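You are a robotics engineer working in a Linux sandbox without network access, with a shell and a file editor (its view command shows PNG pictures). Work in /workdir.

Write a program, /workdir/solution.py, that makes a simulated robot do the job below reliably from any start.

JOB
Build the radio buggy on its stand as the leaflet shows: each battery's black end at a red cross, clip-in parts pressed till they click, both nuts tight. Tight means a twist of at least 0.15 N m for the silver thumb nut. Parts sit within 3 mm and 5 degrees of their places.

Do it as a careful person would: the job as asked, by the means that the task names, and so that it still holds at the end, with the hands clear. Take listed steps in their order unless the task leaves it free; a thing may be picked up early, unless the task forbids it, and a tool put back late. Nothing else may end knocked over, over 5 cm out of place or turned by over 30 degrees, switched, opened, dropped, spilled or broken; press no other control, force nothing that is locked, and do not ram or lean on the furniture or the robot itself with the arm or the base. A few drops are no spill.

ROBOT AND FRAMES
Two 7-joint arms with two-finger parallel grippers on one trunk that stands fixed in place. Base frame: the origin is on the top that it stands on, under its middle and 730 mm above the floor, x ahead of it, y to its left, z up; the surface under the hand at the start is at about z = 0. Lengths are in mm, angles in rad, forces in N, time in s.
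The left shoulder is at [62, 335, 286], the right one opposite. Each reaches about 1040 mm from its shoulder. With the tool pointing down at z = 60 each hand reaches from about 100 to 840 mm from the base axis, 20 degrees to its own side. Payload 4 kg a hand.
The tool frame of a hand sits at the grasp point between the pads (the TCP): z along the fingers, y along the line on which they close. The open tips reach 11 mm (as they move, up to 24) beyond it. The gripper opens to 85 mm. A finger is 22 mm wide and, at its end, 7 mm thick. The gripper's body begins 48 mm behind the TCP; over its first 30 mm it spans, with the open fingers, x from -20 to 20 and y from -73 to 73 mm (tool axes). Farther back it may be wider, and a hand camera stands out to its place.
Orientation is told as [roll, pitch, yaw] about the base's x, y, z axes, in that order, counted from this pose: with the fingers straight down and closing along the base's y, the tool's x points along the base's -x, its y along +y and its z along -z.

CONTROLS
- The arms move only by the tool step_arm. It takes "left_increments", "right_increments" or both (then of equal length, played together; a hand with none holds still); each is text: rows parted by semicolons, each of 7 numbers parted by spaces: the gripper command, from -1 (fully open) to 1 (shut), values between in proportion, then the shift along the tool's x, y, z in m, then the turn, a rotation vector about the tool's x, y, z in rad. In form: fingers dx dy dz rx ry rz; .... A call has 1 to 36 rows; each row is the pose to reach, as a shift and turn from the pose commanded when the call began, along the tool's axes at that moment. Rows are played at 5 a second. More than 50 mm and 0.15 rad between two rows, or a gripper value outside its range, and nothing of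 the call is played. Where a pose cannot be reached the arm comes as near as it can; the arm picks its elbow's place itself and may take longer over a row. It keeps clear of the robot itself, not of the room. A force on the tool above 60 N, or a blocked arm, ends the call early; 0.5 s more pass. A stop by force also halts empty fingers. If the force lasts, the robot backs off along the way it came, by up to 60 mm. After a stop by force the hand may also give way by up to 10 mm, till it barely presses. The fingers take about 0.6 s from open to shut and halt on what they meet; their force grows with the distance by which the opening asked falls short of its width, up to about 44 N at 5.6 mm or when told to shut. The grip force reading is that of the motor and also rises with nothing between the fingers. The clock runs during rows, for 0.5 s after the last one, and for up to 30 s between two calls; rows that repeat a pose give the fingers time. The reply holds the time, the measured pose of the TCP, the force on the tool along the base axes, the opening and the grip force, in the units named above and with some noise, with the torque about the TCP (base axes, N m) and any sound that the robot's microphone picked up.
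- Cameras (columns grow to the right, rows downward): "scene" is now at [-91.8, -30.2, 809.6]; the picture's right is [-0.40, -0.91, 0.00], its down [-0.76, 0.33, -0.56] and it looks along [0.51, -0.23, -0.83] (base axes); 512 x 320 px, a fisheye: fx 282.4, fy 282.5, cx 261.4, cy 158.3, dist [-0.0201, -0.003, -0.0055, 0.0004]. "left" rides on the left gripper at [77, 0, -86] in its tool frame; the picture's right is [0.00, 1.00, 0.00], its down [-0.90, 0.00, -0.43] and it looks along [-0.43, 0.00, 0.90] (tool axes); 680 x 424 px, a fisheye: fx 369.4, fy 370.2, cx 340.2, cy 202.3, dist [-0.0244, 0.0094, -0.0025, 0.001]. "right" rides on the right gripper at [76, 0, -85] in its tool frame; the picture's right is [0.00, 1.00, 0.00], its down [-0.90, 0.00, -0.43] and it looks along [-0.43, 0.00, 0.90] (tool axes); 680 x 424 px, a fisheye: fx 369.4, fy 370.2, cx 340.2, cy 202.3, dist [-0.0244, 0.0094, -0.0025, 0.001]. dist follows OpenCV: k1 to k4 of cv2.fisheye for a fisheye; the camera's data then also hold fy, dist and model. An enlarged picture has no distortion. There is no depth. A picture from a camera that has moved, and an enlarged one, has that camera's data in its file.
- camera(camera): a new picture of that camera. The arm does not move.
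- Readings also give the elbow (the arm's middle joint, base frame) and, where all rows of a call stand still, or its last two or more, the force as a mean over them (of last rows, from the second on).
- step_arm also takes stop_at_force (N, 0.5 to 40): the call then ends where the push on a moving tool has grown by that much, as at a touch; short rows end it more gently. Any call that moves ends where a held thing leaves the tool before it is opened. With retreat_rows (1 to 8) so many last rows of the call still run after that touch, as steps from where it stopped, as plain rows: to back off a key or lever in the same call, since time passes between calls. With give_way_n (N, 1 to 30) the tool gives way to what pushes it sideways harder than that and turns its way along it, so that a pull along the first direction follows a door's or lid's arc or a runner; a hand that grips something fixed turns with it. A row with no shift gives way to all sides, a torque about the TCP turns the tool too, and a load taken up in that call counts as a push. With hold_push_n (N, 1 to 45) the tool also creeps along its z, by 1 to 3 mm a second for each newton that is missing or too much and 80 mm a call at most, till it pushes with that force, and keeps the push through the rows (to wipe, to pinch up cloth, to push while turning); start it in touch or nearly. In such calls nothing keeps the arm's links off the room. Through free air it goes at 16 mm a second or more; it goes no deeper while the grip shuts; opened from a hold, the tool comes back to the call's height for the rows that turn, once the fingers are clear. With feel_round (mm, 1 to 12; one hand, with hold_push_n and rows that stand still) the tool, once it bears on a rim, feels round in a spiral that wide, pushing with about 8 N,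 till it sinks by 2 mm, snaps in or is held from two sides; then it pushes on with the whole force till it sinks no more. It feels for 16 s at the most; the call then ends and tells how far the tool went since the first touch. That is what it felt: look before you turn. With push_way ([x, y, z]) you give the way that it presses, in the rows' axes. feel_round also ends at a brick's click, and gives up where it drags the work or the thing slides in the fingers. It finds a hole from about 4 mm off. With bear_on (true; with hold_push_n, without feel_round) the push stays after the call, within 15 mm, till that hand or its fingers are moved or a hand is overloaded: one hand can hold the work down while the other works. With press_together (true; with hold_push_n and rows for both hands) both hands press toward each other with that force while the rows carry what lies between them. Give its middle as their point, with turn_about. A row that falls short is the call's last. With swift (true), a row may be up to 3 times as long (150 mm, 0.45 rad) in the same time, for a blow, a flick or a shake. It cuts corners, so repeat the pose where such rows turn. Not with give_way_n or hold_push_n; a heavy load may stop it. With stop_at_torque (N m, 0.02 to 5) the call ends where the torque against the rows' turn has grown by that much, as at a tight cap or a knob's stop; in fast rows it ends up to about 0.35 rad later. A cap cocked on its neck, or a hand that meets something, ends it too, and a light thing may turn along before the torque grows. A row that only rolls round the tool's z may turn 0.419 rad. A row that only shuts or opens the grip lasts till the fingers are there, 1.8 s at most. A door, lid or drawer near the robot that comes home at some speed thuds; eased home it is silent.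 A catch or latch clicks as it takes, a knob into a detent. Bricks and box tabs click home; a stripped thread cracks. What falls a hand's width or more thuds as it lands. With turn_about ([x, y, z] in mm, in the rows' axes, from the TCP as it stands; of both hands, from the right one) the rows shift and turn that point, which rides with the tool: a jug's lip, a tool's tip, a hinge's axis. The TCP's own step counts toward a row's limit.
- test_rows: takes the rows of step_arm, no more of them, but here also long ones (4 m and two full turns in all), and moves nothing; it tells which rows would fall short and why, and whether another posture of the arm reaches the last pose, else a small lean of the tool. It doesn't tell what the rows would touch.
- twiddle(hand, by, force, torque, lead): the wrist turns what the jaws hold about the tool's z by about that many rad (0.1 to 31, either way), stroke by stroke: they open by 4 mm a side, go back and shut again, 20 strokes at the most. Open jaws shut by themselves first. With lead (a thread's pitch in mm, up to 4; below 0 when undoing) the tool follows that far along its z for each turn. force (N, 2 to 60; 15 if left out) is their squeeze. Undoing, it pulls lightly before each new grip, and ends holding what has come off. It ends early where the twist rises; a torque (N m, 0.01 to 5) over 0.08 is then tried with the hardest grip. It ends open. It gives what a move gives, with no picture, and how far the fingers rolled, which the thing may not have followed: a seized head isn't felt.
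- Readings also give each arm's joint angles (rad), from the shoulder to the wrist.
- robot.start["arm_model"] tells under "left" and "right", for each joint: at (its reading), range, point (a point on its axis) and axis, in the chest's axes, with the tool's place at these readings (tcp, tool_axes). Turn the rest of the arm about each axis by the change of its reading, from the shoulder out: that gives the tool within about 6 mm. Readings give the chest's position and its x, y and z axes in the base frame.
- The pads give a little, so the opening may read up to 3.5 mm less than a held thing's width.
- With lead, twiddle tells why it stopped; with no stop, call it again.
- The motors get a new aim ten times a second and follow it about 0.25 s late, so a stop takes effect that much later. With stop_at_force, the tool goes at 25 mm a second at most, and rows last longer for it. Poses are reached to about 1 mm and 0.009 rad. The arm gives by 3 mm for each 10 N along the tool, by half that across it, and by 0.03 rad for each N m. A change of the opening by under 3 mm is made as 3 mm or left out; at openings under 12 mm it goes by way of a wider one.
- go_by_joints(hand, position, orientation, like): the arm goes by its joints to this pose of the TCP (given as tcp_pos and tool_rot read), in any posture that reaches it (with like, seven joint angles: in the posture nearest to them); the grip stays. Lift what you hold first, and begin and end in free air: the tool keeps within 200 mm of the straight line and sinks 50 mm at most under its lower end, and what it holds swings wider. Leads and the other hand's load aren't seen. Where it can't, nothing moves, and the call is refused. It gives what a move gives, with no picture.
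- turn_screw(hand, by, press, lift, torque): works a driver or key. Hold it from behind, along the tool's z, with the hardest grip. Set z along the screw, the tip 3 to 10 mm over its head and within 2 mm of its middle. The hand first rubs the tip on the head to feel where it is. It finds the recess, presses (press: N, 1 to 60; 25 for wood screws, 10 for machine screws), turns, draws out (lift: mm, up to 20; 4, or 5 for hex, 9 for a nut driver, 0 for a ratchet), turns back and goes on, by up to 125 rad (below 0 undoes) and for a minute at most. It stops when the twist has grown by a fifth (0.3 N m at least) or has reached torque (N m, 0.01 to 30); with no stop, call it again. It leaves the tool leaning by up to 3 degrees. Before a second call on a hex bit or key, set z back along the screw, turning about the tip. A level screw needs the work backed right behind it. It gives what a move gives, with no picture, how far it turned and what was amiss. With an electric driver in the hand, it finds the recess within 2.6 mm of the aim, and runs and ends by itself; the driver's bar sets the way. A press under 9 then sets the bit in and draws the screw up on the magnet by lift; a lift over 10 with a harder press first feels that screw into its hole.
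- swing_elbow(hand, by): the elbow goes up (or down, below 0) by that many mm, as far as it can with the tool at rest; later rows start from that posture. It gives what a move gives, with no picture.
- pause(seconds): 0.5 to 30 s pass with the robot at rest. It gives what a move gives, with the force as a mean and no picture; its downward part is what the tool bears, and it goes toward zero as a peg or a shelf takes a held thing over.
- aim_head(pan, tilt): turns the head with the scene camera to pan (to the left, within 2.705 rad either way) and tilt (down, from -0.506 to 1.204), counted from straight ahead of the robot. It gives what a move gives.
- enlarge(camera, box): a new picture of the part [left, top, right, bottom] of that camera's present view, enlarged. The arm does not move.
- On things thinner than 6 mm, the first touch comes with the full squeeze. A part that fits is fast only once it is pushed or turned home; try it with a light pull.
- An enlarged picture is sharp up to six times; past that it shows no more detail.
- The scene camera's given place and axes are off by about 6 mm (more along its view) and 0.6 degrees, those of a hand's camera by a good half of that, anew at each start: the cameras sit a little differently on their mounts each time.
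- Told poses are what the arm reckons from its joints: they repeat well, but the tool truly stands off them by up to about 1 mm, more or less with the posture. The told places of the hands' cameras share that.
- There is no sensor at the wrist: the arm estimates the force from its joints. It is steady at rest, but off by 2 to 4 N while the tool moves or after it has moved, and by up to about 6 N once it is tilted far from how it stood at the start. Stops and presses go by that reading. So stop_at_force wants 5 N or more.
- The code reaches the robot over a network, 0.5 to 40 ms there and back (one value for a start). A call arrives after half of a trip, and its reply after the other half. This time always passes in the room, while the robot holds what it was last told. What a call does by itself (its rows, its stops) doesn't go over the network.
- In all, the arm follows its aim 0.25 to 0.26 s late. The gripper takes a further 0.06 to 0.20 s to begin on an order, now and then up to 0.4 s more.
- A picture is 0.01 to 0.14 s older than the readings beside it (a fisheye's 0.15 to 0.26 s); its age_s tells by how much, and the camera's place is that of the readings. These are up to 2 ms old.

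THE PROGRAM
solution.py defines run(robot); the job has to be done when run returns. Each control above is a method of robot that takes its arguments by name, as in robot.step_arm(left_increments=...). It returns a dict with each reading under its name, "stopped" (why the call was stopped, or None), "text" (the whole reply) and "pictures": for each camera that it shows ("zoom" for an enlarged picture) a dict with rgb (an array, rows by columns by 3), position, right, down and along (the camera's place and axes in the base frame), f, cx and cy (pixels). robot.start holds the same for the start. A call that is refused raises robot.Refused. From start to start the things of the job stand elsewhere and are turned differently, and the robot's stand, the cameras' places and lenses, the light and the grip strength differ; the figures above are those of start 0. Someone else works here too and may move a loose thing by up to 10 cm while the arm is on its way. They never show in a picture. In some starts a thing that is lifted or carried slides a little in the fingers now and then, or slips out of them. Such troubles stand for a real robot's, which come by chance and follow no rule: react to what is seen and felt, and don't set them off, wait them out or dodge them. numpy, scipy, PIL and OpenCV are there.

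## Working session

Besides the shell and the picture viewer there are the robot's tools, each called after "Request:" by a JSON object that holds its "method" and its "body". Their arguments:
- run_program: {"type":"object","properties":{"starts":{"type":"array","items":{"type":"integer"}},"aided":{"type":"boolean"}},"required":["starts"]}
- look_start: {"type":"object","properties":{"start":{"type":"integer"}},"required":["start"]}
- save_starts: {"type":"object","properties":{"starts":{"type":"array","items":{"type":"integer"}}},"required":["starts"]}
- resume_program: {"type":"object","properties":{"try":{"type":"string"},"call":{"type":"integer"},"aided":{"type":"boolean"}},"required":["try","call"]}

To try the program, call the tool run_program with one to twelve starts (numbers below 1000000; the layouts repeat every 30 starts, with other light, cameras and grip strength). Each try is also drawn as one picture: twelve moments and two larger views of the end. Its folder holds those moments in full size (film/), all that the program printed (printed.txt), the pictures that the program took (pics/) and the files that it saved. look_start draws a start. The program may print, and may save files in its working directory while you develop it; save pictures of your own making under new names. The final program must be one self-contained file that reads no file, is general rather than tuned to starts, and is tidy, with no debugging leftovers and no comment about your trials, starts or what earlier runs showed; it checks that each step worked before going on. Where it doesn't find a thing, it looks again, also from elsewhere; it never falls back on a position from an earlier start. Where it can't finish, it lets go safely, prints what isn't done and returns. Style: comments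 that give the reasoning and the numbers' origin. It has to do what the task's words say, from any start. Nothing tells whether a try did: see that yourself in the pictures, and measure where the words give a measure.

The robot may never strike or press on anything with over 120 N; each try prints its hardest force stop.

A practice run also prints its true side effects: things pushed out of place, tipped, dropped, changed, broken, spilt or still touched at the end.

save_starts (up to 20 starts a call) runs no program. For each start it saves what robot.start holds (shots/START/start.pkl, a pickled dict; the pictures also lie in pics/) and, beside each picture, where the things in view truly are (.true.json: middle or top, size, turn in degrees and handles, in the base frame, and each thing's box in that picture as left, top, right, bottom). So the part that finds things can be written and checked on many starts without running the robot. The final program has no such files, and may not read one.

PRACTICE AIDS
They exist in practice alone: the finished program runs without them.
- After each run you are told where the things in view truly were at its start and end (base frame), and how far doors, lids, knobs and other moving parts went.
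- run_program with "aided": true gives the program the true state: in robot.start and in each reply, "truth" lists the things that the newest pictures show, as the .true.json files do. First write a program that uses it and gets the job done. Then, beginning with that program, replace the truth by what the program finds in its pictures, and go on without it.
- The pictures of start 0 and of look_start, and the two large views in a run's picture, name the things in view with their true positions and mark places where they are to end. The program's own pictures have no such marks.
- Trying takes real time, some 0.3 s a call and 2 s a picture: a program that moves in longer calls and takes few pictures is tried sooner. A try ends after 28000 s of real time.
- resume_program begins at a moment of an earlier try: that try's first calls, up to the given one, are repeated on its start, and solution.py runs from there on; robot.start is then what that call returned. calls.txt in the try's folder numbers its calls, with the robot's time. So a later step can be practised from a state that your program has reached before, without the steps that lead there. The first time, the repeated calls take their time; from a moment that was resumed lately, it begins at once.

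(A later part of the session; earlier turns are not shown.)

Request:
{"method": "run_program", "body": {"starts": [0,1,2,3,4,5,6,7,8,9], "aided": true}}

```text
start 0: the program ran to its end; ended at 2 s after 17 calls; force stops 0; side effects: none; picture: runs/024_start0/film.png
truly, at the start (base frame, mm): geared rear axle middle [190.0, 74.0, 24.0], turned -95.0 degrees; plain front axle middle [224.0, 175.0, 24.0], turned -74.0 degrees; buggy body middle [208.0, -493.0, 16.0], turned 37.0 degrees; toy motor middle [392.0, 183.0, 8.0], turned -114.0 degrees; gearbox cover middle [401.0, 287.0, 14.0], turned 111.0 degrees; axle clamp middle [540.0, 205.0, 11.0], turned -139.0 degrees; orange battery middle [449.0, 225.0, 7.0], turned -21.0 degrees; orange battery middle [454.0, 120.0, 17.0], turned -178.0 degrees; orange battery middle [368.0, 13.0, 7.0], turned -48.0 degrees; radio receiver middle [221.0, -185.0, 9.0], turned 48.0 degrees; buggy bumper middle [382.0, -263.0, 7.0], turned 176.0 degrees; silver thumb nut middle [364.0, -358.0, 14.0], turned 43.0 degrees; silver thumb nut middle [545.0, -434.0, 14.0], turned -92.0 degrees; buggy aerial middle [450.0, -445.0, 58.0], turned -90.0 degrees; buggy wing middle [509.0, -514.0, 12.0], turned 87.0 degrees; buggy leaflet middle [604.0, -147.0, 133.0], turned -88.0 degrees
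truly, at the end (base frame, mm): geared rear axle middle [190.0, 74.0, 24.0], turned -95.0 degrees; plain front axle middle [224.0, 175.0, 24.0], turned -74.0 degrees; buggy body middle [208.0, -493.0, 16.0], turned 37.0 degrees; toy motor middle [392.0, 183.0, 8.0], turned -114.0 degrees; gearbox cover middle [401.0, 287.0, 14.0], turned 111.0 degrees; axle clamp middle [540.0, 205.0, 11.0], turned -139.0 degrees; orange battery middle [449.0, 225.0, 7.0], turned -21.0 degrees; orange battery middle [454.0, 120.0, 17.0], turned -178.0 degrees; orange battery middle [368.0, 13.0, 7.0], turned -48.0 degrees; radio receiver middle [221.0, -185.0, 9.0], turned 48.0 degrees; buggy bumper middle [382.0, -263.0, 7.0], turned 176.0 degrees; silver thumb nut middle [364.0, -358.0, 14.0], turned 43.0 degrees; silver thumb nut middle [545.0, -434.0, 14.0], turned -92.0 degrees; buggy aerial middle [450.0, -445.0, 58.0], turned -90.0 degrees; buggy wing middle [509.0, -514.0, 12.0], turned 87.0 degrees; buggy leaflet middle [604.0, -147.0, 133.0], turned -88.0 degrees

start 1: the program ran to its end; ended at 2 s after 17 calls; force stops 0; side effects: none; picture: runs/024_start1/film.png
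truly, at the start (base frame, mm): geared rear axle middle [198.0, 87.0, 24.0], turned -101.0 degrees; plain front axle middle [281.0, 329.0, 24.0], turned -82.0 degrees; buggy body middle [202.0, -174.0, 16.0], turned -75.0 degrees; toy motor middle [236.0, 431.0, 8.0], turned 20.0 degrees; gearbox cover middle [504.0, 425.0, 14.0], turned -129.0 degrees; axle clamp middle [366.0, 420.0, 11.0], turned -1.0 degrees; orange battery middle [420.0, 295.0, 19.0], turned 56.0 degrees; orange battery middle [539.0, 218.0, 7.0], turned 101.0 degrees; orange battery middle [451.0, 178.0, 17.0], turned 30.0 degrees; radio receiver middle [237.0, -345.0, 9.0], turned -63.0 degrees; buggy bumper middle [310.0, -374.0, 7.0], turned -10.0 degrees; silver thumb nut middle [454.0, -123.0, 14.0], turned 90.0 degrees; silver thumb nut middle [300.0, -291.0, 14.0], turned 162.0 degrees; buggy aerial middle [450.0, -295.0, 58.0], turned -90.0 degrees; buggy wing middle [525.0, -399.0, 12.0], turned -47.0 degrees; buggy leaflet middle [614.0, -45.0, 133.0], turned -91.0 degrees
truly, at the end (base frame, mm): geared rear axle middle [198.0, 87.0, 24.0], turned -101.0 degrees; plain front axle middle [281.0, 329.0, 24.0], turned -82.0 degrees; buggy body middle [202.0, -174.0, 16.0], turned -75.0 degrees; toy motor middle [236.0, 431.0, 8.0], turned 20.0 degrees; gearbox cover middle [504.0, 425.0, 14.0], turned -129.0 degrees; axle clamp middle [366.0, 420.0, 11.0], turned -1.0 degrees; orange battery middle [420.0, 295.0, 19.0], turned 56.0 degrees; orange battery middle [539.0, 218.0, 7.0], turned 101.0 degrees; orange battery middle [451.0, 178.0, 17.0], turned 30.0 degrees; radio receiver middle [237.0, -345.0, 9.0], turned -63.0 degrees; buggy bumper middle [310.0, -374.0, 7.0],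 turned -10.0 degrees; silver thumb nut middle [454.0, -123.0, 14.0], turned 90.0 degrees; silver thumb nut middle [300.0, -291.0, 14.0], turned 162.0 degrees; buggy aerial middle [450.0, -295.0, 58.0], turned -90.0 degrees; buggy wing middle [525.0, -399.0, 12.0], turned -47.0 degrees; buggy leaflet middle [614.0, -45.0, 133.0], turned -91.0 degrees

start 2: the program ran to its end; ended at 2 s after 17 calls; force stops 0; side effects: none; picture: runs/024_start2/film.png
truly, at the start (base frame, mm): geared rear axle middle [235.0, 72.0, 24.0], turned -92.0 degrees; plain front axle middle [279.0, 155.0, 24.0], turned -89.0 degrees; buggy body middle [179.0, -165.0, 16.0], turned -89.0 degrees; toy motor middle [97.0, -107.0, 8.0], turned 20.0 degrees; gearbox cover middle [178.0, 253.0, 14.0], turned 155.0 degrees; axle clamp middle [525.0, 252.0, 11.0], turned -174.0 degrees; orange battery middle [327.0, 257.0, 7.0], turned -62.0 degrees; orange battery middle [338.0, 57.0, 7.0], turned -23.0 degrees; orange battery middle [417.0, 49.0, 18.0], turned -156.0 degrees; radio receiver middle [421.0, -74.0, 9.0], turned -161.0 degrees; buggy bumper middle [251.0, -339.0, 7.0], turned -81.0 degrees; silver thumb nut middle [384.0, -312.0, 14.0], turned -138.0 degrees; silver thumb nut middle [327.0, -349.0, 14.0], turned 160.0 degrees; buggy aerial middle [450.0, -445.0, 58.0], turned -90.0 degrees; buggy wing middle [431.0, -571.0, 12.0], turned 105.0 degrees; buggy leaflet middle [588.0, -45.0, 133.0], turned -91.0 degrees
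truly, at the end (base frame, mm): geared rear axle middle [235.0, 72.0, 24.0], turned -92.0 degrees; plain front axle middle [279.0, 155.0, 24.0], turned -89.0 degrees; buggy body middle [179.0, -165.0, 16.0], turned -89.0 degrees; toy motor middle [97.0, -107.0, 8.0], turned 20.0 degrees; gearbox cover middle [178.0, 253.0, 14.0], turned 155.0 degrees; axle clamp middle [525.0, 252.0, 11.0], turned -174.0 degrees; orange battery middle [327.0, 257.0, 7.0], turned -62.0 degrees; orange battery middle [338.0, 57.0, 7.0], turned -23.0 degrees; orange battery middle [417.0, 49.0, 18.0], turned -156.0 degrees; radio receiver middle [421.0, -74.0, 9.0], turned -161.0 degrees; buggy bumper middle [251.0, -339.0, 7.0], turned -81.0 degrees; silver thumb nut middle [384.0, -312.0, 14.0], turned -138.0 degrees; silver thumb nut middle [327.0, -349.0, 14.0], turned 160.0 degrees; buggy aerial middle [450.0, -445.0, 58.0], turned -90.0 degrees; buggy wing middle [431.0, -571.0, 12.0], turned 105.0 degrees; buggy leaflet middle [588.0, -45.0, 133.0], turned -91.0 degrees

start 3: the program ran to its end; ended at 1 s after 17 calls; force stops 0; side effects: none; picture: runs/024_start3/film.png
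truly, at the start (base frame, mm): geared rear axle middle [175.0, 179.0, 24.0], turned -58.0 degrees; plain front axle middle [287.0, 374.0, 24.0], turned -89.0 degrees; buggy body middle [251.0, -243.0, 16.0], turned 26.0 degrees; toy motor middle [287.0, 290.0, 8.0], turned -71.0 degrees; gearbox cover middle [130.0, 425.0, 14.0], turned 117.0 degrees; axle clamp middle [345.0, 448.0, 11.0], turned -95.0 degrees; orange battery middle [526.0, 398.0, 7.0], turned 42.0 degrees; orange battery middle [619.0, 310.0, 7.0], turned 34.0 degrees; orange battery middle [415.0, 272.0, 17.0], turned 175.0 degrees; radio receiver middle [513.0, -261.0, 9.0], turned 8.0 degrees; buggy bumper middle [136.0, -26.0, 7.0], turned -149.0 degrees; silver thumb nut middle [385.0, -81.0, 14.0], turned 60.0 degrees; silver thumb nut middle [488.0, -121.0, 14.0], turned -131.0 degrees; buggy aerial middle [450.0, -245.0, 58.0], turned -90.0 degrees; buggy wing middle [443.0, -353.0, 16.0], turned -112.0 degrees; buggy leaflet middle [624.0, 58.0, 133.0], turned -90.0 degrees
truly, at the end (base frame, mm): geared rear axle middle [175.0, 179.0, 24.0], turned -58.0 degrees; plain front axle middle [287.0, 374.0, 24.0], turned -89.0 degrees; buggy body middle [251.0, -243.0, 16.0], turned 26.0 degrees; toy motor middle [287.0, 290.0, 8.0], turned -71.0 degrees; gearbox cover middle [130.0, 425.0, 14.0], turned 117.0 degrees; axle clamp middle [345.0, 448.0, 11.0], turned -95.0 degrees; orange battery middle [526.0, 398.0, 7.0], turned 42.0 degrees; orange battery middle [619.0, 310.0, 7.0], turned 34.0 degrees; orange battery middle [415.0, 272.0, 17.0], turned 175.0 degrees; radio receiver middle [513.0, -261.0, 9.0], turned 8.0 degrees; buggy bumper middle [136.0, -26.0, 7.0], turned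 -149.0 degrees; silver thumb nut middle [385.0, -81.0, 14.0], turned 60.0 degrees; silver thumb nut middle [488.0, -121.0, 14.0], turned -131.0 degrees; buggy aerial middle [450.0, -245.0, 58.0], turned -90.0 degrees; buggy wing middle [443.0, -353.0, 16.0], turned -112.0 degrees; buggy leaflet middle [624.0, 58.0, 133.0], turned -90.0 degrees

start 4: the program ran to its end; ended at 2 s after 17 calls; force stops 0; side effects: none; picture: runs/024_start4/film.png
truly, at the start (base frame, mm): geared rear axle middle [281.0, 66.0, 24.0], turned -84.0 degrees; plain front axle middle [322.0, 186.0, 24.0], turned -109.0 degrees; buggy body middle [199.0, -442.0, 16.0], turned 4.0 degrees; toy motor middle [174.0, -19.0, 8.0], turned 22.0 degrees; gearbox cover middle [135.0, 120.0, 14.0], turned -31.0 degrees; axle clamp middle [403.0, -55.0, 11.0], turned 172.0 degrees; orange battery middle [464.0, 231.0, 7.0], turned 95.0 degrees; orange battery middle [556.0, 154.0, 7.0], turned 154.0 degrees; orange battery middle [423.0, 100.0, 17.0], turned -176.0 degrees; radio receiver middle [195.0, -145.0, 9.0], turned 139.0 degrees; buggy bumper middle [594.0, -553.0, 7.0], turned -87.0 degrees; silver thumb nut middle [417.0, -144.0, 14.0], turned -115.0 degrees; silver thumb nut middle [341.0, -386.0, 14.0], turned -104.0 degrees; buggy aerial middle [450.0, -445.0, 58.0], turned -90.0 degrees; buggy wing middle [580.0, -573.0, 18.0], turned -71.0 degrees; buggy chassis middle [310.0, -150.0, 54.0], turned -90.0 degrees
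truly, at the end (base frame, mm): geared rear axle middle [281.0, 66.0, 24.0], turned -84.0 degrees; plain front axle middle [322.0, 186.0, 24.0], turned -109.0 degrees; buggy body middle [199.0, -442.0, 16.0], turned 4.0 degrees; toy motor middle [174.0, -19.0, 8.0], turned 22.0 degrees; gearbox cover middle [135.0, 120.0, 14.0], turned -31.0 degrees; axle clamp middle [403.0, -55.0, 11.0], turned 172.0 degrees; orange battery middle [464.0, 231.0, 7.0], turned 95.0 degrees; orange battery middle [556.0, 154.0, 7.0], turned 154.0 degrees; orange battery middle [423.0, 100.0, 17.0], turned -176.0 degrees; radio receiver middle [195.0, -145.0, 9.0], turned 139.0 degrees; buggy bumper middle [594.0, -553.0, 7.0], turned -87.0 degrees; silver thumb nut middle [417.0, -144.0, 14.0], turned -115.0 degrees; silver thumb nut middle [341.0, -386.0, 14.0], turned -104.0 degrees; buggy aerial middle [450.0, -445.0, 58.0], turned -90.0 degrees; buggy wing middle [580.0, -573.0, 18.0], turned -71.0 degrees; buggy chassis middle [310.0, -150.0, 54.0], turned -90.0 degrees

start 5: the program ran to its end; ended at 1 s after 17 calls; force stops 0; side effects: none; picture: runs/024_start5/film.png
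truly, at the start (base frame, mm): geared rear axle middle [188.0, -18.0, 24.0], turned -84.0 degrees; plain front axle middle [255.0, 147.0, 24.0], turned -88.0 degrees; buggy body middle [179.0, -525.0, 16.0], turned -119.0 degrees; toy motor middle [408.0, 324.0, 8.0], turned -104.0 degrees; gearbox cover middle [300.0, 261.0, 14.0], turned 107.0 degrees; axle clamp middle [79.0, 182.0, 11.0], turned -74.0 degrees; orange battery middle [393.0, 249.0, 7.0], turned 113.0 degrees; orange battery middle [302.0, 66.0, 7.0], turned 129.0 degrees; orange battery middle [429.0, 119.0, 17.0], turned 164.0 degrees; radio receiver middle [347.0, -507.0, 9.0], turned -43.0 degrees; buggy bumper middle [315.0, -384.0, 7.0], turned -162.0 degrees; silver thumb nut middle [389.0, -190.0, 14.0], turned 27.0 degrees; silver thumb nut middle [559.0, -407.0, 14.0], turned -75.0 degrees; buggy aerial middle [450.0, -445.0, 58.0], turned -90.0 degrees; buggy wing middle [476.0, -588.0, 12.0], turned -140.0 degrees; buggy leaflet middle [606.0, -118.0, 133.0], turned -92.0 degrees
truly, at the end (base frame, mm): geared rear axle middle [188.0, -18.0, 24.0], turned -84.0 degrees; plain front axle middle [255.0, 147.0, 24.0], turned -88.0 degrees; buggy body middle [179.0, -525.0, 16.0], turned -119.0 degrees; toy motor middle [408.0, 324.0, 8.0], turned -104.0 degrees; gearbox cover middle [300.0, 261.0, 14.0], turned 107.0 degrees; axle clamp middle [79.0, 182.0, 11.0], turned -74.0 degrees; orange battery middle [393.0, 249.0, 7.0], turned 113.0 degrees; orange battery middle [302.0, 66.0, 7.0], turned 129.0 degrees; orange battery middle [429.0, 119.0, 17.0], turned 164.0 degrees; radio receiver middle [347.0, -507.0, 9.0], turned -43.0 degrees; buggy bumper middle [315.0, -384.0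, 7.0], turned -162.0 degrees; silver thumb nut middle [389.0, -190.0, 14.0], turned 27.0 degrees; silver thumb nut middle [559.0, -407.0, 14.0], turned -75.0 degrees; buggy aerial middle [450.0, -445.0, 58.0], turned -90.0 degrees; buggy wing middle [476.0, -588.0, 12.0], turned -140.0 degrees; buggy leaflet middle [606.0, -118.0, 133.0], turned -92.0 degrees

start 6: the program ran to its end; ended at 2 s after 17 calls; force stops 0; side effects: none; picture: runs/024_start6/film.png
truly, at the start (base frame, mm): geared rear axle middle [141.0, -23.0, 24.0], turned -124.0 degrees; plain front axle middle [235.0, 191.0, 24.0], turned -114.0 degrees; buggy body middle [123.0, -520.0, 16.0], turned 121.0 degrees; toy motor middle [286.0, 290.0, 8.0], turned 129.0 degrees; gearbox cover middle [343.0, 155.0, 14.0], turned -167.0 degrees; axle clamp middle [402.0, -40.0, 11.0], turned 112.0 degrees; orange battery middle [364.0, 24.0, 7.0], turned 116.0 degrees; orange battery middle [561.0, 139.0, 7.0], turned -156.0 degrees; orange battery middle [440.0, 92.0, 17.0], turned -22.0 degrees; radio receiver middle [524.0, -442.0, 9.0], turned -37.0 degrees; buggy bumper middle [476.0, -239.0, 7.0], turned 33.0 degrees; silver thumb nut middle [213.0, -230.0, 14.0], turned 170.0 degrees; silver thumb nut middle [383.0, -265.0, 14.0], turned 120.0 degrees; buggy aerial middle [450.0, -445.0, 58.0], turned -90.0 degrees; buggy wing middle [315.0, -592.0, 12.0], turned -156.0 degrees; buggy leaflet middle [614.0, -150.0, 133.0], turned -90.0 degrees
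truly, at the end (base frame, mm): geared rear axle middle [141.0, -23.0, 24.0], turned -124.0 degrees; plain front axle middle [235.0, 191.0, 24.0], turned -114.0 degrees; buggy body middle [123.0, -520.0, 16.0], turned 121.0 degrees; toy motor middle [286.0, 290.0, 8.0], turned 129.0 degrees; gearbox cover middle [343.0, 155.0, 14.0], turned -167.0 degrees; axle clamp middle [402.0, -40.0, 11.0], turned 112.0 degrees; orange battery middle [364.0, 24.0, 7.0], turned 116.0 degrees; orange battery middle [561.0, 139.0, 7.0], turned -156.0 degrees; orange battery middle [440.0, 92.0, 17.0], turned -22.0 degrees; radio receiver middle [524.0, -442.0, 9.0], turned -37.0 degrees; buggy bumper middle [476.0, -239.0, 7.0], turned 33.0 degrees; silver thumb nut middle [213.0, -230.0, 14.0], turned 170.0 degrees; silver thumb nut middle [383.0, -265.0, 14.0], turned 120.0 degrees; buggy aerial middle [450.0, -445.0, 58.0], turned -90.0 degrees; buggy wing middle [315.0, -592.0, 12.0], turned -156.0 degrees; buggy leaflet middle [614.0, -150.0, 133.0], turned -90.0 degrees

start 7: the program ran to its end; ended at 2 s after 17 calls; force stops 0; side effects: none; picture: runs/024_start7/film.png
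truly, at the start (base frame, mm): geared rear axle middle [170.0, 139.0, 24.0], turned -100.0 degrees; plain front axle middle [279.0, 352.0, 24.0], turned -93.0 degrees; buggy body middle [175.0, -190.0, 16.0], turned 24.0 degrees; toy motor middle [343.0, 565.0, 8.0], turned -107.0 degrees; gearbox cover middle [424.0, 72.0, 14.0], turned 174.0 degrees; axle clamp middle [352.0, 447.0, 11.0], turned 106.0 degrees; orange battery middle [545.0, 430.0, 7.0], turned -160.0 degrees; orange battery middle [349.0, 392.0, 7.0], turned -130.0 degrees; orange battery middle [354.0, 253.0, 7.0], turned -75.0 degrees; radio receiver middle [209.0, 32.0, 9.0], turned -156.0 degrees; buggy bumper middle [359.0, -333.0, 7.0], turned 12.0 degrees; silver thumb nut middle [481.0, -109.0, 14.0], turned -65.0 degrees; silver thumb nut middle [571.0, -241.0, 14.0], turned 176.0 degrees; buggy aerial middle [450.0, -245.0, 58.0], turned -90.0 degrees; buggy wing middle [543.0, -335.0, 12.0], turned -3.0 degrees; buggy chassis middle [310.0, 50.0, 54.0], turned -90.0 degrees
truly, at the end (base frame, mm): geared rear axle middle [170.0, 139.0, 24.0], turned -100.0 degrees; plain front axle middle [279.0, 352.0, 24.0], turned -93.0 degrees; buggy body middle [175.0, -190.0, 16.0], turned 24.0 degrees; toy motor middle [343.0, 565.0, 8.0], turned -107.0 degrees; gearbox cover middle [424.0, 72.0, 14.0], turned 174.0 degrees; axle clamp middle [352.0, 447.0, 11.0], turned 106.0 degrees; orange battery middle [545.0, 430.0, 7.0], turned -160.0 degrees; orange battery middle [349.0, 392.0, 7.0], turned -130.0 degrees; orange battery middle [354.0, 253.0, 7.0], turned -75.0 degrees; radio receiver middle [209.0, 32.0, 9.0], turned -156.0 degrees; buggy bumper middle [359.0, -333.0, 7.0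], turned 12.0 degrees; silver thumb nut middle [481.0, -109.0, 14.0], turned -65.0 degrees; silver thumb nut middle [571.0, -241.0, 14.0], turned 176.0 degrees; buggy aerial middle [450.0, -245.0, 58.0], turned -90.0 degrees; buggy wing middle [543.0, -335.0, 12.0], turned -3.0 degrees; buggy chassis middle [310.0, 50.0, 54.0], turned -90.0 degrees

start 8: the program ran to its end; ended at 1 s after 17 calls; force stops 0; side effects: none; picture: runs/024_start8/film.png
truly, at the start (base frame, mm): geared rear axle middle [198.0, 203.0, 24.0], turned -111.0 degrees; plain front axle middle [295.0, 363.0, 24.0], turned -95.0 degrees; buggy body middle [67.0, -144.0, 16.0], turned 156.0 degrees; toy motor middle [216.0, -3.0, 8.0], turned 96.0 degrees; gearbox cover middle [528.0, 285.0, 14.0], turned -17.0 degrees; axle clamp middle [290.0, 475.0, 11.0], turned -102.0 degrees; orange battery middle [617.0, 249.0, 7.0], turned -180.0 degrees; orange battery middle [401.0, 194.0, 7.0], turned 172.0 degrees; orange battery middle [392.0, 167.0, 7.0], turned -34.0 degrees; radio receiver middle [280.0, -223.0, 9.0], turned -78.0 degrees; buggy bumper middle [586.0, -268.0, 7.0], turned 23.0 degrees; silver thumb nut middle [252.0, -107.0, 14.0], turned -105.0 degrees; silver thumb nut middle [398.0, -106.0, 14.0], turned -117.0 degrees; buggy aerial middle [450.0, -245.0, 58.0], turned -90.0 degrees; buggy wing middle [387.0, -346.0, 12.0], turned 119.0 degrees; buggy leaflet middle [614.0, 4.0, 133.0], turned -93.0 degrees
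truly, at the end (base frame, mm): geared rear axle middle [198.0, 203.0, 24.0], turned -111.0 degrees; plain front axle middle [295.0, 363.0, 24.0], turned -95.0 degrees; buggy body middle [67.0, -144.0, 16.0], turned 156.0 degrees; toy motor middle [216.0, -3.0, 8.0], turned 96.0 degrees; gearbox cover middle [528.0, 285.0, 14.0], turned -17.0 degrees; axle clamp middle [290.0, 475.0, 11.0], turned -102.0 degrees; orange battery middle [617.0, 249.0, 7.0], turned -180.0 degrees; orange battery middle [401.0, 194.0, 7.0], turned 172.0 degrees; orange battery middle [392.0, 167.0, 7.0], turned -34.0 degrees; radio receiver middle [280.0, -223.0, 9.0], turned -78.0 degrees; buggy bumper middle [586.0, -268.0, 7.0], turned 23.0 degrees; silver thumb nut middle [252.0, -107.0, 14.0], turned -105.0 degrees; silver thumb nut middle [398.0, -106.0, 14.0], turned -117.0 degrees; buggy aerial middle [450.0, -245.0, 58.0], turned -90.0 degrees; buggy wing middle [387.0, -346.0, 12.0], turned 119.0 degrees; buggy leaflet middle [614.0, 4.0, 133.0], turned -93.0 degrees

start 9: the program ran to its end; ended at 2 s after 17 calls; force stops 0; side effects: none; picture: runs/024_start9/film.png
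truly, at the start (base frame, mm): geared rear axle middle [249.0, 281.0, 24.0], turned -106.0 degrees; plain front axle middle [264.0, 391.0, 24.0], turned -114.0 degrees; buggy body middle [138.0, -139.0, 16.0], turned 105.0 degrees; toy motor middle [385.0, 440.0, 8.0], turned 116.0 degrees; gearbox cover middle [367.0, 532.0, 14.0], turned -165.0 degrees; axle clamp middle [444.0, 123.0, 11.0], turned -14.0 degrees; orange battery middle [496.0, 401.0, 7.0], turned 120.0 degrees; orange battery middle [429.0, 273.0, 17.0], turned -5.0 degrees; orange battery middle [378.0, 200.0, 7.0], turned 128.0 degrees; radio receiver middle [390.0, -158.0, 9.0], turned 148.0 degrees; buggy bumper middle [413.0, -25.0, 7.0], turned 118.0 degrees; silver thumb nut middle [530.0, -171.0, 14.0], turned -162.0 degrees; silver thumb nut middle [280.0, -185.0, 14.0], turned -106.0 degrees; buggy aerial middle [450.0, -245.0, 58.0], turned -90.0 degrees; buggy wing middle [486.0, -353.0, 16.0], turned -60.0 degrees; buggy chassis middle [310.0, 50.0, 54.0], turned -90.0 degrees
truly, at the end (base frame, mm): geared rear axle middle [249.0, 281.0, 24.0], turned -106.0 degrees; plain front axle middle [264.0, 391.0, 24.0], turned -114.0 degrees; buggy body middle [138.0, -139.0, 16.0], turned 105.0 degrees; toy motor middle [385.0, 440.0, 8.0], turned 116.0 degrees; gearbox cover middle [367.0, 532.0, 14.0], turned -165.0 degrees; axle clamp middle [444.0, 123.0, 11.0], turned -14.0 degrees; orange battery middle [496.0, 401.0, 7.0], turned 120.0 degrees; orange battery middle [429.0, 273.0, 17.0], turned -5.0 degrees; orange battery middle [378.0, 200.0, 7.0], turned 128.0 degrees; radio receiver middle [390.0, -158.0, 9.0], turned 148.0 degrees; buggy bumper middle [413.0, -25.0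, 7.0], turned 118.0 degrees; silver thumb nut middle [530.0, -171.0, 14.0], turned -162.0 degrees; silver thumb nut middle [280.0, -185.0, 14.0], turned -106.0 degrees; buggy aerial middle [450.0, -245.0, 58.0], turned -90.0 degrees; buggy wing middle [486.0, -353.0, 16.0], turned -60.0 degrees; buggy chassis middle [310.0, 50.0, 54.0], turned -90.0 degrees
```

Request:
{"method": "run_program", "body": {"starts": [10,11,12,13,14,15,16,17,18,19], "aided": true}}

```text
start 10: the program ran to its end; ended at 2 s after 17 calls; force stops 0; side effects: none; picture: runs/025_start10/film.png
truly, at the start (base frame, mm): geared rear axle middle [140.0, 9.0, 24.0], turned -96.0 degrees; plain front axle middle [186.0, 164.0, 24.0], turned -95.0 degrees; buggy body middle [223.0, -482.0, 16.0], turned 114.0 degrees; toy motor middle [74.0, 225.0, 8.0], turned 77.0 degrees; gearbox cover middle [413.0, -63.0, 14.0], turned 3.0 degrees; axle clamp middle [316.0, 320.0, 11.0], turned -159.0 degrees; orange battery middle [503.0, 90.0, 7.0], turned 105.0 degrees; orange battery middle [439.0, 78.0, 17.0], turned -1.0 degrees; orange battery middle [381.0, 22.0, 7.0], turned -81.0 degrees; radio receiver middle [478.0, -225.0, 9.0], turned -120.0 degrees; buggy bumper middle [378.0, -310.0, 7.0], turned -77.0 degrees; silver thumb nut middle [231.0, -270.0, 14.0], turned -167.0 degrees; silver thumb nut middle [488.0, -386.0, 11.0], turned -78.0 degrees; buggy aerial middle [450.0, -445.0, 58.0], turned -90.0 degrees; buggy wing middle [379.0, -546.0, 12.0], turned -28.0 degrees; buggy chassis middle [310.0, -150.0, 54.0], turned -90.0 degrees
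truly, at the end (base frame, mm): geared rear axle middle [140.0, 9.0, 24.0], turned -96.0 degrees; plain front axle middle [186.0, 164.0, 24.0], turned -95.0 degrees; buggy body middle [223.0, -482.0, 16.0], turned 114.0 degrees; toy motor middle [74.0, 225.0, 8.0], turned 77.0 degrees; gearbox cover middle [413.0, -63.0, 14.0], turned 3.0 degrees; axle clamp middle [316.0, 320.0, 11.0], turned -159.0 degrees; orange battery middle [503.0, 90.0, 7.0], turned 105.0 degrees; orange battery middle [439.0, 78.0, 17.0], turned -1.0 degrees; orange battery middle [381.0, 22.0, 7.0], turned -81.0 degrees; radio receiver middle [478.0, -225.0, 9.0], turned -120.0 degrees; buggy bumper middle [378.0, -310.0, 7.0], turned -77.0 degrees; silver thumb nut middle [231.0, -270.0, 14.0], turned -167.0 degrees; silver thumb nut middle [488.0, -386.0, 11.0], turned -78.0 degrees; buggy aerial middle [450.0, -445.0, 58.0], turned -90.0 degrees; buggy wing middle [379.0, -546.0, 12.0], turned -28.0 degrees; buggy chassis middle [310.0, -150.0, 54.0], turned -90.0 degrees

start 11: the program ran to its end; ended at 2 s after 17 calls; force stops 0; side effects: none; picture: runs/025_start11/film.png
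truly, at the start (base frame, mm): geared rear axle middle [207.0, 131.0, 24.0], turned -80.0 degrees; plain front axle middle [295.0, 261.0, 24.0], turned -106.0 degrees; buggy body middle [240.0, -361.0, 16.0], turned -60.0 degrees; toy motor middle [146.0, 259.0, 8.0], turned 11.0 degrees; gearbox cover middle [459.0, 332.0, 14.0], turned -4.0 degrees; axle clamp middle [181.0, 334.0, 11.0], turned 113.0 degrees; orange battery middle [440.0, 250.0, 17.0], turned 0.0 degrees; orange battery middle [382.0, 94.0, 7.0], turned -18.0 degrees; orange battery middle [324.0, 170.0, 7.0], turned -180.0 degrees; radio receiver middle [362.0, -329.0, 9.0], turned -149.0 degrees; buggy bumper middle [396.0, -41.0, 7.0], turned -86.0 degrees; silver thumb nut middle [423.0, -155.0, 14.0], turned -149.0 degrees; silver thumb nut middle [630.0, -344.0, 14.0], turned 92.0 degrees; buggy aerial middle [450.0, -345.0, 58.0], turned -90.0 degrees; buggy wing middle [208.0, -149.0, 12.0], turned 173.0 degrees; buggy leaflet middle [600.0, -90.0, 133.0], turned -84.0 degrees
truly, at the end (base frame, mm): geared rear axle middle [207.0, 131.0, 24.0], turned -80.0 degrees; plain front axle middle [295.0, 261.0, 24.0], turned -106.0 degrees; buggy body middle [240.0, -361.0, 16.0], turned -60.0 degrees; toy motor middle [146.0, 259.0, 8.0], turned 11.0 degrees; gearbox cover middle [459.0, 332.0, 14.0], turned -4.0 degrees; axle clamp middle [181.0, 334.0, 11.0], turned 113.0 degrees; orange battery middle [440.0, 250.0, 17.0], turned 0.0 degrees; orange battery middle [382.0, 94.0, 7.0], turned -18.0 degrees; orange battery middle [324.0, 170.0, 7.0], turned -180.0 degrees; radio receiver middle [362.0, -329.0, 9.0], turned -149.0 degrees; buggy bumper middle [396.0, -41.0, 7.0],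 turned -86.0 degrees; silver thumb nut middle [423.0, -155.0, 14.0], turned -149.0 degrees; silver thumb nut middle [630.0, -344.0, 14.0], turned 92.0 degrees; buggy aerial middle [450.0, -345.0, 58.0], turned -90.0 degrees; buggy wing middle [208.0, -149.0, 12.0], turned 173.0 degrees; buggy leaflet middle [600.0, -90.0, 133.0], turned -84.0 degrees

start 12: the program ran to its end; ended at 2 s after 17 calls; force stops 0; side effects: none; picture: runs/025_start12/film.png
truly, at the start (base frame, mm): geared rear axle middle [174.0, -38.0, 24.0], turned -96.0 degrees; plain front axle middle [265.0, 144.0, 24.0], turned -91.0 degrees; buggy body middle [432.0, -606.0, 16.0], turned -152.0 degrees; toy motor middle [383.0, 294.0, 8.0], turned -75.0 degrees; gearbox cover middle [192.0, 230.0, 14.0], turned -82.0 degrees; axle clamp middle [354.0, 52.0, 11.0], turned 141.0 degrees; orange battery middle [458.0, 215.0, 7.0], turned 168.0 degrees; orange battery middle [533.0, 121.0, 7.0], turned -26.0 degrees; orange battery middle [434.0, 33.0, 17.0], turned -119.0 degrees; radio receiver middle [410.0, -266.0, 9.0], turned 86.0 degrees; buggy bumper middle [433.0, -123.0, 7.0], turned 156.0 degrees; silver thumb nut middle [350.0, -360.0, 14.0], turned 19.0 degrees; silver thumb nut middle [224.0, -366.0, 14.0], turned 126.0 degrees; buggy aerial middle [450.0, -445.0, 58.0], turned -90.0 degrees; buggy wing middle [366.0, -444.0, 12.0], turned 165.0 degrees; buggy leaflet middle [602.0, -141.0, 133.0], turned -92.0 degrees
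truly, at the end (base frame, mm): geared rear axle middle [174.0, -38.0, 24.0], turned -96.0 degrees; plain front axle middle [265.0, 144.0, 24.0], turned -91.0 degrees; buggy body middle [432.0, -606.0, 16.0], turned -152.0 degrees; toy motor middle [383.0, 294.0, 8.0], turned -75.0 degrees; gearbox cover middle [192.0, 230.0, 14.0], turned -82.0 degrees; axle clamp middle [354.0, 52.0, 11.0], turned 141.0 degrees; orange battery middle [458.0, 215.0, 7.0], turned 168.0 degrees; orange battery middle [533.0, 121.0, 7.0], turned -26.0 degrees; orange battery middle [434.0, 33.0, 17.0], turned -119.0 degrees; radio receiver middle [410.0, -266.0, 9.0], turned 86.0 degrees; buggy bumper middle [433.0, -123.0, 7.0], turned 156.0 degrees; silver thumb nut middle [350.0, -360.0, 14.0], turned 19.0 degrees; silver thumb nut middle [224.0, -366.0, 14.0], turned 126.0 degrees; buggy aerial middle [450.0, -445.0, 58.0], turned -90.0 degrees; buggy wing middle [366.0, -444.0, 12.0], turned 165.0 degrees; buggy leaflet middle [602.0, -141.0, 133.0], turned -92.0 degrees

start 13: the program ran to its end; ended at 2 s after 17 calls; force stops 0; side effects: none; picture: runs/025_start13/film.png
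truly, at the start (base frame, mm): geared rear axle middle [267.0, 54.0, 24.0], turned -90.0 degrees; plain front axle middle [305.0, 173.0, 24.0], turned -100.0 degrees; buggy body middle [255.0, -476.0, 16.0], turned -120.0 degrees; toy motor middle [402.0, 298.0, 8.0], turned -78.0 degrees; gearbox cover middle [99.0, -48.0, 14.0], turned 153.0 degrees; axle clamp middle [154.0, 234.0, 11.0], turned -13.0 degrees; orange battery middle [494.0, 233.0, 7.0], turned 28.0 degrees; orange battery middle [365.0, 144.0, 7.0], turned 87.0 degrees; orange battery middle [426.0, -61.0, 7.0], turned -86.0 degrees; radio receiver middle [221.0, -98.0, 9.0], turned -165.0 degrees; buggy bumper middle [369.0, -522.0, 7.0], turned 2.0 degrees; silver thumb nut middle [416.0, -229.0, 14.0], turned 176.0 degrees; silver thumb nut middle [380.0, -369.0, 14.0], turned -87.0 degrees; buggy aerial middle [450.0, -445.0, 58.0], turned -90.0 degrees; buggy wing middle [251.0, -238.0, 12.0], turned 2.0 degrees; buggy leaflet middle [606.0, -134.0, 133.0], turned -86.0 degrees
truly, at the end (base frame, mm): geared rear axle middle [267.0, 54.0, 24.0], turned -90.0 degrees; plain front axle middle [305.0, 173.0, 24.0], turned -100.0 degrees; buggy body middle [255.0, -476.0, 16.0], turned -120.0 degrees; toy motor middle [402.0, 298.0, 8.0], turned -78.0 degrees; gearbox cover middle [99.0, -48.0, 14.0], turned 153.0 degrees; axle clamp middle [154.0, 234.0, 11.0], turned -13.0 degrees; orange battery middle [494.0, 233.0, 7.0], turned 28.0 degrees; orange battery middle [365.0, 144.0, 7.0], turned 87.0 degrees; orange battery middle [426.0, -61.0, 7.0], turned -86.0 degrees; radio receiver middle [221.0, -98.0, 9.0], turned -165.0 degrees; buggy bumper middle [369.0, -522.0, 7.0], turned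 2.0 degrees; silver thumb nut middle [416.0, -229.0, 14.0], turned 176.0 degrees; silver thumb nut middle [380.0, -369.0, 14.0], turned -87.0 degrees; buggy aerial middle [450.0, -445.0, 58.0], turned -90.0 degrees; buggy wing middle [251.0, -238.0, 12.0], turned 2.0 degrees; buggy leaflet middle [606.0, -134.0, 133.0], turned -86.0 degrees

start 14: the program ran to its end; ended at 2 s after 17 calls; force stops 0; side effects: none; picture: runs/025_start14/film.png
truly, at the start (base frame, mm): geared rear axle middle [283.0, 55.0, 24.0], turned -91.0 degrees; plain front axle middle [173.0, 173.0, 24.0], turned -72.0 degrees; buggy body middle [265.0, -343.0, 16.0], turned 5.0 degrees; toy motor middle [188.0, 355.0, 8.0], turned 171.0 degrees; gearbox cover middle [326.0, 192.0, 14.0], turned -4.0 degrees; axle clamp middle [304.0, 282.0, 11.0], turned -151.0 degrees; orange battery middle [377.0, 118.0, 7.0], turned 139.0 degrees; orange battery middle [595.0, 69.0, 7.0], turned -101.0 degrees; orange battery middle [392.0, 12.0, 7.0], turned -52.0 degrees; radio receiver middle [278.0, -536.0, 9.0], turned 130.0 degrees; buggy bumper middle [361.0, -616.0, 7.0], turned 152.0 degrees; silver thumb nut middle [400.0, -156.0, 14.0], turned -110.0 degrees; silver thumb nut middle [386.0, -234.0, 14.0], turned 40.0 degrees; buggy aerial middle [450.0, -445.0, 58.0], turned -90.0 degrees; buggy wing middle [334.0, -437.0, 12.0], turned 149.0 degrees; buggy leaflet middle [597.0, -199.0, 133.0], turned -89.0 degrees
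truly, at the end (base frame, mm): geared rear axle middle [283.0, 55.0, 24.0], turned -91.0 degrees; plain front axle middle [173.0, 173.0, 24.0], turned -72.0 degrees; buggy body middle [265.0, -343.0, 16.0], turned 5.0 degrees; toy motor middle [188.0, 355.0, 8.0], turned 171.0 degrees; gearbox cover middle [326.0, 192.0, 14.0], turned -4.0 degrees; axle clamp middle [304.0, 282.0, 11.0], turned -151.0 degrees; orange battery middle [377.0, 118.0, 7.0], turned 139.0 degrees; orange battery middle [595.0, 69.0, 7.0], turned -101.0 degrees; orange battery middle [392.0, 12.0, 7.0], turned -52.0 degrees; radio receiver middle [278.0, -536.0, 9.0], turned 130.0 degrees; buggy bumper middle [361.0, -616.0, 7.0], turned 152.0 degrees; silver thumb nut middle [400.0, -156.0, 14.0], turned -110.0 degrees; silver thumb nut middle [386.0, -234.0, 14.0], turned 40.0 degrees; buggy aerial middle [450.0, -445.0, 58.0], turned -90.0 degrees; buggy wing middle [334.0, -437.0, 12.0], turned 149.0 degrees; buggy leaflet middle [597.0, -199.0, 133.0], turned -89.0 degrees

start 15: the program ran to its end; ended at 2 s after 17 calls; force stops 0; side effects: none; picture: runs/025_start15/film.png
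truly, at the start (base frame, mm): geared rear axle middle [283.0, 74.0, 24.0], turned -96.0 degrees; plain front axle middle [299.0, 177.0, 24.0], turned -118.0 degrees; buggy body middle [155.0, -94.0, 16.0], turned 68.0 degrees; toy motor middle [89.0, 191.0, 8.0], turned 148.0 degrees; gearbox cover middle [411.0, 297.0, 14.0], turned -45.0 degrees; axle clamp middle [212.0, 307.0, 11.0], turned -103.0 degrees; orange battery middle [445.0, 212.0, 7.0], turned -5.0 degrees; orange battery middle [443.0, 51.0, 18.0], turned 175.0 degrees; orange battery middle [406.0, -70.0, 7.0], turned -78.0 degrees; radio receiver middle [202.0, -419.0, 9.0], turned 145.0 degrees; buggy bumper middle [204.0, -319.0, 7.0], turned 102.0 degrees; silver thumb nut middle [379.0, -230.0, 14.0], turned -47.0 degrees; silver thumb nut middle [317.0, -419.0, 14.0], turned 101.0 degrees; buggy aerial middle [450.0, -445.0, 58.0], turned -90.0 degrees; buggy wing middle [324.0, -559.0, 12.0], turned 119.0 degrees; buggy leaflet middle [597.0, -128.0, 133.0], turned -92.0 degrees
truly, at the end (base frame, mm): geared rear axle middle [283.0, 74.0, 24.0], turned -96.0 degrees; plain front axle middle [299.0, 177.0, 24.0], turned -118.0 degrees; buggy body middle [155.0, -94.0, 16.0], turned 68.0 degrees; toy motor middle [89.0, 191.0, 8.0], turned 148.0 degrees; gearbox cover middle [411.0, 297.0, 14.0], turned -45.0 degrees; axle clamp middle [212.0, 307.0, 11.0], turned -103.0 degrees; orange battery middle [445.0, 212.0, 7.0], turned -5.0 degrees; orange battery middle [443.0, 51.0, 18.0], turned 175.0 degrees; orange battery middle [406.0, -70.0, 7.0], turned -78.0 degrees; radio receiver middle [202.0, -419.0, 9.0], turned 145.0 degrees; buggy bumper middle [204.0, -319.0, 7.0], turned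 102.0 degrees; silver thumb nut middle [379.0, -230.0, 14.0], turned -47.0 degrees; silver thumb nut middle [317.0, -419.0, 14.0], turned 101.0 degrees; buggy aerial middle [450.0, -445.0, 58.0], turned -90.0 degrees; buggy wing middle [324.0, -559.0, 12.0], turned 119.0 degrees; buggy leaflet middle [597.0, -128.0, 133.0], turned -92.0 degrees

start 16: the program ran to its end; ended at 2 s after 17 calls; force stops 0; side effects: none; picture: runs/025_start16/film.png
truly, at the start (base frame, mm): geared rear axle middle [184.0, 216.0, 24.0], turned -115.0 degrees; plain front axle middle [297.0, 374.0, 24.0], turned -97.0 degrees; buggy body middle [197.0, -260.0, 16.0], turned -87.0 degrees; toy motor middle [193.0, 83.0, 8.0], turned -124.0 degrees; gearbox cover middle [289.0, 268.0, 14.0], turned -176.0 degrees; axle clamp middle [356.0, 475.0, 11.0], turned -107.0 degrees; orange battery middle [383.0, 316.0, 7.0], turned -106.0 degrees; orange battery middle [349.0, 223.0, 7.0], turned -74.0 degrees; orange battery middle [458.0, 84.0, 7.0], turned -143.0 degrees; radio receiver middle [478.0, -384.0, 9.0], turned -38.0 degrees; buggy bumper middle [151.0, -81.0, 7.0], turned 101.0 degrees; silver thumb nut middle [550.0, -228.0, 14.0], turned -48.0 degrees; silver thumb nut middle [276.0, -282.0, 14.0], turned -55.0 degrees; buggy aerial middle [450.0, -245.0, 58.0], turned -90.0 degrees; buggy wing middle [390.0, -172.0, 12.0], turned 2.0 degrees; buggy leaflet middle [617.0, 57.0, 133.0], turned -88.0 degrees
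truly, at the end (base frame, mm): geared rear axle middle [184.0, 216.0, 24.0], turned -115.0 degrees; plain front axle middle [297.0, 374.0, 24.0], turned -97.0 degrees; buggy body middle [197.0, -260.0, 16.0], turned -87.0 degrees; toy motor middle [193.0, 83.0, 8.0], turned -124.0 degrees; gearbox cover middle [289.0, 268.0, 14.0], turned -176.0 degrees; axle clamp middle [356.0, 475.0, 11.0], turned -107.0 degrees; orange battery middle [383.0, 316.0, 7.0], turned -106.0 degrees; orange battery middle [349.0, 223.0, 7.0], turned -74.0 degrees; orange battery middle [458.0, 84.0, 7.0], turned -143.0 degrees; radio receiver middle [478.0, -384.0, 9.0], turned -38.0 degrees; buggy bumper middle [151.0, -81.0, 7.0], turned 101.0 degrees; silver thumb nut middle [550.0, -228.0, 14.0], turned -48.0 degrees; silver thumb nut middle [276.0, -282.0, 14.0], turned -55.0 degrees; buggy aerial middle [450.0, -245.0, 58.0], turned -90.0 degrees; buggy wing middle [390.0, -172.0, 12.0], turned 2.0 degrees; buggy leaflet middle [617.0, 57.0, 133.0], turned -88.0 degrees

start 17: the program ran to its end; ended at 2 s after 17 calls; force stops 0; side effects: none; picture: runs/025_start17/film.png
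truly, at the start (base frame, mm): geared rear axle middle [235.0, 28.0, 24.0], turned -80.0 degrees; plain front axle middle [127.0, 150.0, 24.0], turned -91.0 degrees; buggy body middle [143.0, -479.0, 16.0], turned -90.0 degrees; toy motor middle [51.0, 248.0, 8.0], turned -49.0 degrees; gearbox cover middle [214.0, 363.0, 14.0], turned -64.0 degrees; axle clamp middle [410.0, 291.0, 11.0], turned 74.0 degrees; orange battery middle [247.0, 116.0, 7.0], turned 126.0 degrees; orange battery middle [367.0, 10.0, 13.0], turned 88.0 degrees; orange battery middle [310.0, -126.0, 7.0], turned -169.0 degrees; radio receiver middle [291.0, -230.0, 9.0], turned 122.0 degrees; buggy bumper middle [-48.0, -341.0, 7.0], turned -168.0 degrees; silver thumb nut middle [340.0, -382.0, 24.0], turned 86.0 degrees; silver thumb nut middle [480.0, -480.0, 14.0], turned 63.0 degrees; buggy aerial middle [350.0, -445.0, 58.0], turned -90.0 degrees; buggy wing middle [284.0, -472.0, 12.0], turned 170.0 degrees; buggy leaflet middle [502.0, -189.0, 133.0], turned -88.0 degrees
truly, at the end (base frame, mm): geared rear axle middle [235.0, 28.0, 24.0], turned -80.0 degrees; plain front axle middle [127.0, 150.0, 24.0], turned -91.0 degrees; buggy body middle [143.0, -479.0, 16.0], turned -90.0 degrees; toy motor middle [51.0, 248.0, 8.0], turned -49.0 degrees; gearbox cover middle [214.0, 363.0, 14.0], turned -64.0 degrees; axle clamp middle [410.0, 291.0, 11.0], turned 74.0 degrees; orange battery middle [247.0, 116.0, 7.0], turned 126.0 degrees; orange battery middle [367.0, 10.0, 13.0], turned 88.0 degrees; orange battery middle [310.0, -126.0, 7.0], turned -169.0 degrees; radio receiver middle [291.0, -230.0, 9.0], turned 122.0 degrees; buggy bumper middle [-48.0, -341.0, 7.0],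 turned -168.0 degrees; silver thumb nut middle [340.0, -382.0, 24.0], turned 86.0 degrees; silver thumb nut middle [480.0, -480.0, 14.0], turned 63.0 degrees; buggy aerial middle [350.0, -445.0, 58.0], turned -90.0 degrees; buggy wing middle [284.0, -472.0, 12.0], turned 170.0 degrees; buggy leaflet middle [502.0, -189.0, 133.0], turned -88.0 degrees

start 18: the program ran to its end; ended at 2 s after 17 calls; force stops 0; side effects: none; picture: runs/025_start18/film.png
truly, at the start (base frame, mm): geared rear axle middle [267.0, 45.0, 24.0], turned -91.0 degrees; plain front axle middle [279.0, 200.0, 24.0], turned -95.0 degrees; buggy body middle [211.0, -474.0, 16.0], turned -69.0 degrees; toy motor middle [152.0, -46.0, 8.0], turned 70.0 degrees; gearbox cover middle [348.0, 281.0, 14.0], turned -107.0 degrees; axle clamp middle [48.0, 161.0, 11.0], turned 165.0 degrees; orange battery middle [409.0, 237.0, 7.0], turned 27.0 degrees; orange battery middle [295.0, 126.0, 7.0], turned -38.0 degrees; orange battery middle [440.0, 8.0, 7.0], turned -109.0 degrees; radio receiver middle [371.0, -122.0, 9.0], turned -52.0 degrees; buggy bumper middle [475.0, -526.0, 7.0], turned 7.0 degrees; silver thumb nut middle [347.0, -307.0, 14.0], turned -22.0 degrees; silver thumb nut middle [545.0, -386.0, 14.0], turned -29.0 degrees; buggy aerial middle [400.0, -445.0, 58.0], turned -90.0 degrees; buggy wing middle [376.0, -244.0, 12.0], turned -76.0 degrees; buggy leaflet middle [552.0, -124.0, 133.0], turned -90.0 degrees
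truly, at the end (base frame, mm): geared rear axle middle [267.0, 45.0, 24.0], turned -91.0 degrees; plain front axle middle [279.0, 200.0, 24.0], turned -95.0 degrees; buggy body middle [211.0, -474.0, 16.0], turned -69.0 degrees; toy motor middle [152.0, -46.0, 8.0], turned 70.0 degrees; gearbox cover middle [348.0, 281.0, 14.0], turned -107.0 degrees; axle clamp middle [48.0, 161.0, 11.0], turned 165.0 degrees; orange battery middle [409.0, 237.0, 7.0], turned 27.0 degrees; orange battery middle [295.0, 126.0, 7.0], turned -38.0 degrees; orange battery middle [440.0, 8.0, 7.0], turned -109.0 degrees; radio receiver middle [371.0, -122.0, 9.0], turned -52.0 degrees; buggy bumper middle [475.0, -526.0, 7.0], turned 7.0 degrees; silver thumb nut middle [347.0, -307.0, 14.0], turned -22.0 degrees; silver thumb nut middle [545.0, -386.0, 14.0], turned -29.0 degrees; buggy aerial middle [400.0, -445.0, 58.0], turned -90.0 degrees; buggy wing middle [376.0, -244.0, 12.0], turned -76.0 degrees; buggy leaflet middle [552.0, -124.0, 133.0], turned -90.0 degrees

start 19: the program ran to its end; ended at 2 s after 17 calls; force stops 0; side effects: none; picture: runs/025_start19/film.png
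truly, at the start (base frame, mm): geared rear axle middle [286.0, 253.0, 24.0], turned -91.0 degrees; plain front axle middle [224.0, 377.0, 24.0], turned -102.0 degrees; buggy body middle [119.0, -176.0, 16.0], turned 153.0 degrees; toy motor middle [128.0, 104.0, 8.0], turned 176.0 degrees; gearbox cover middle [343.0, 501.0, 14.0], turned 150.0 degrees; axle clamp middle [207.0, 490.0, 11.0], turned -110.0 degrees; orange battery middle [555.0, 363.0, 7.0], turned -74.0 degrees; orange battery middle [404.0, 163.0, 7.0], turned 27.0 degrees; orange battery middle [503.0, 242.0, 7.0], turned -109.0 degrees; radio receiver middle [469.0, 97.0, 9.0], turned -79.0 degrees; buggy bumper middle [279.0, -352.0, 7.0], turned 162.0 degrees; silver thumb nut middle [392.0, -61.0, 14.0], turned 44.0 degrees; silver thumb nut middle [364.0, -146.0, 14.0], turned 162.0 degrees; buggy aerial middle [450.0, -245.0, 58.0], turned -90.0 degrees; buggy wing middle [247.0, -343.0, 12.0], turned -85.0 degrees; buggy leaflet middle [614.0, -15.0, 133.0], turned -93.0 degrees
truly, at the end (base frame, mm): geared rear axle middle [286.0, 253.0, 24.0], turned -91.0 degrees; plain front axle middle [224.0, 377.0, 24.0], turned -102.0 degrees; buggy body middle [119.0, -176.0, 16.0], turned 153.0 degrees; toy motor middle [128.0, 104.0, 8.0], turned 176.0 degrees; gearbox cover middle [343.0, 501.0, 14.0], turned 150.0 degrees; axle clamp middle [207.0, 490.0, 11.0], turned -110.0 degrees; orange battery middle [555.0, 363.0, 7.0], turned -74.0 degrees; orange battery middle [404.0, 163.0, 7.0], turned 27.0 degrees; orange battery middle [503.0, 242.0, 7.0], turned -109.0 degrees; radio receiver middle [469.0, 97.0, 9.0], turned -79.0 degrees; buggy bumper middle [279.0, -352.0, 7.0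], turned 162.0 degrees; silver thumb nut middle [392.0, -61.0, 14.0], turned 44.0 degrees; silver thumb nut middle [364.0, -146.0, 14.0], turned 162.0 degrees; buggy aerial middle [450.0, -245.0, 58.0], turned -90.0 degrees; buggy wing middle [247.0, -343.0, 12.0], turned -85.0 degrees; buggy leaflet middle [614.0, -15.0, 133.0], turned -93.0 degrees
```

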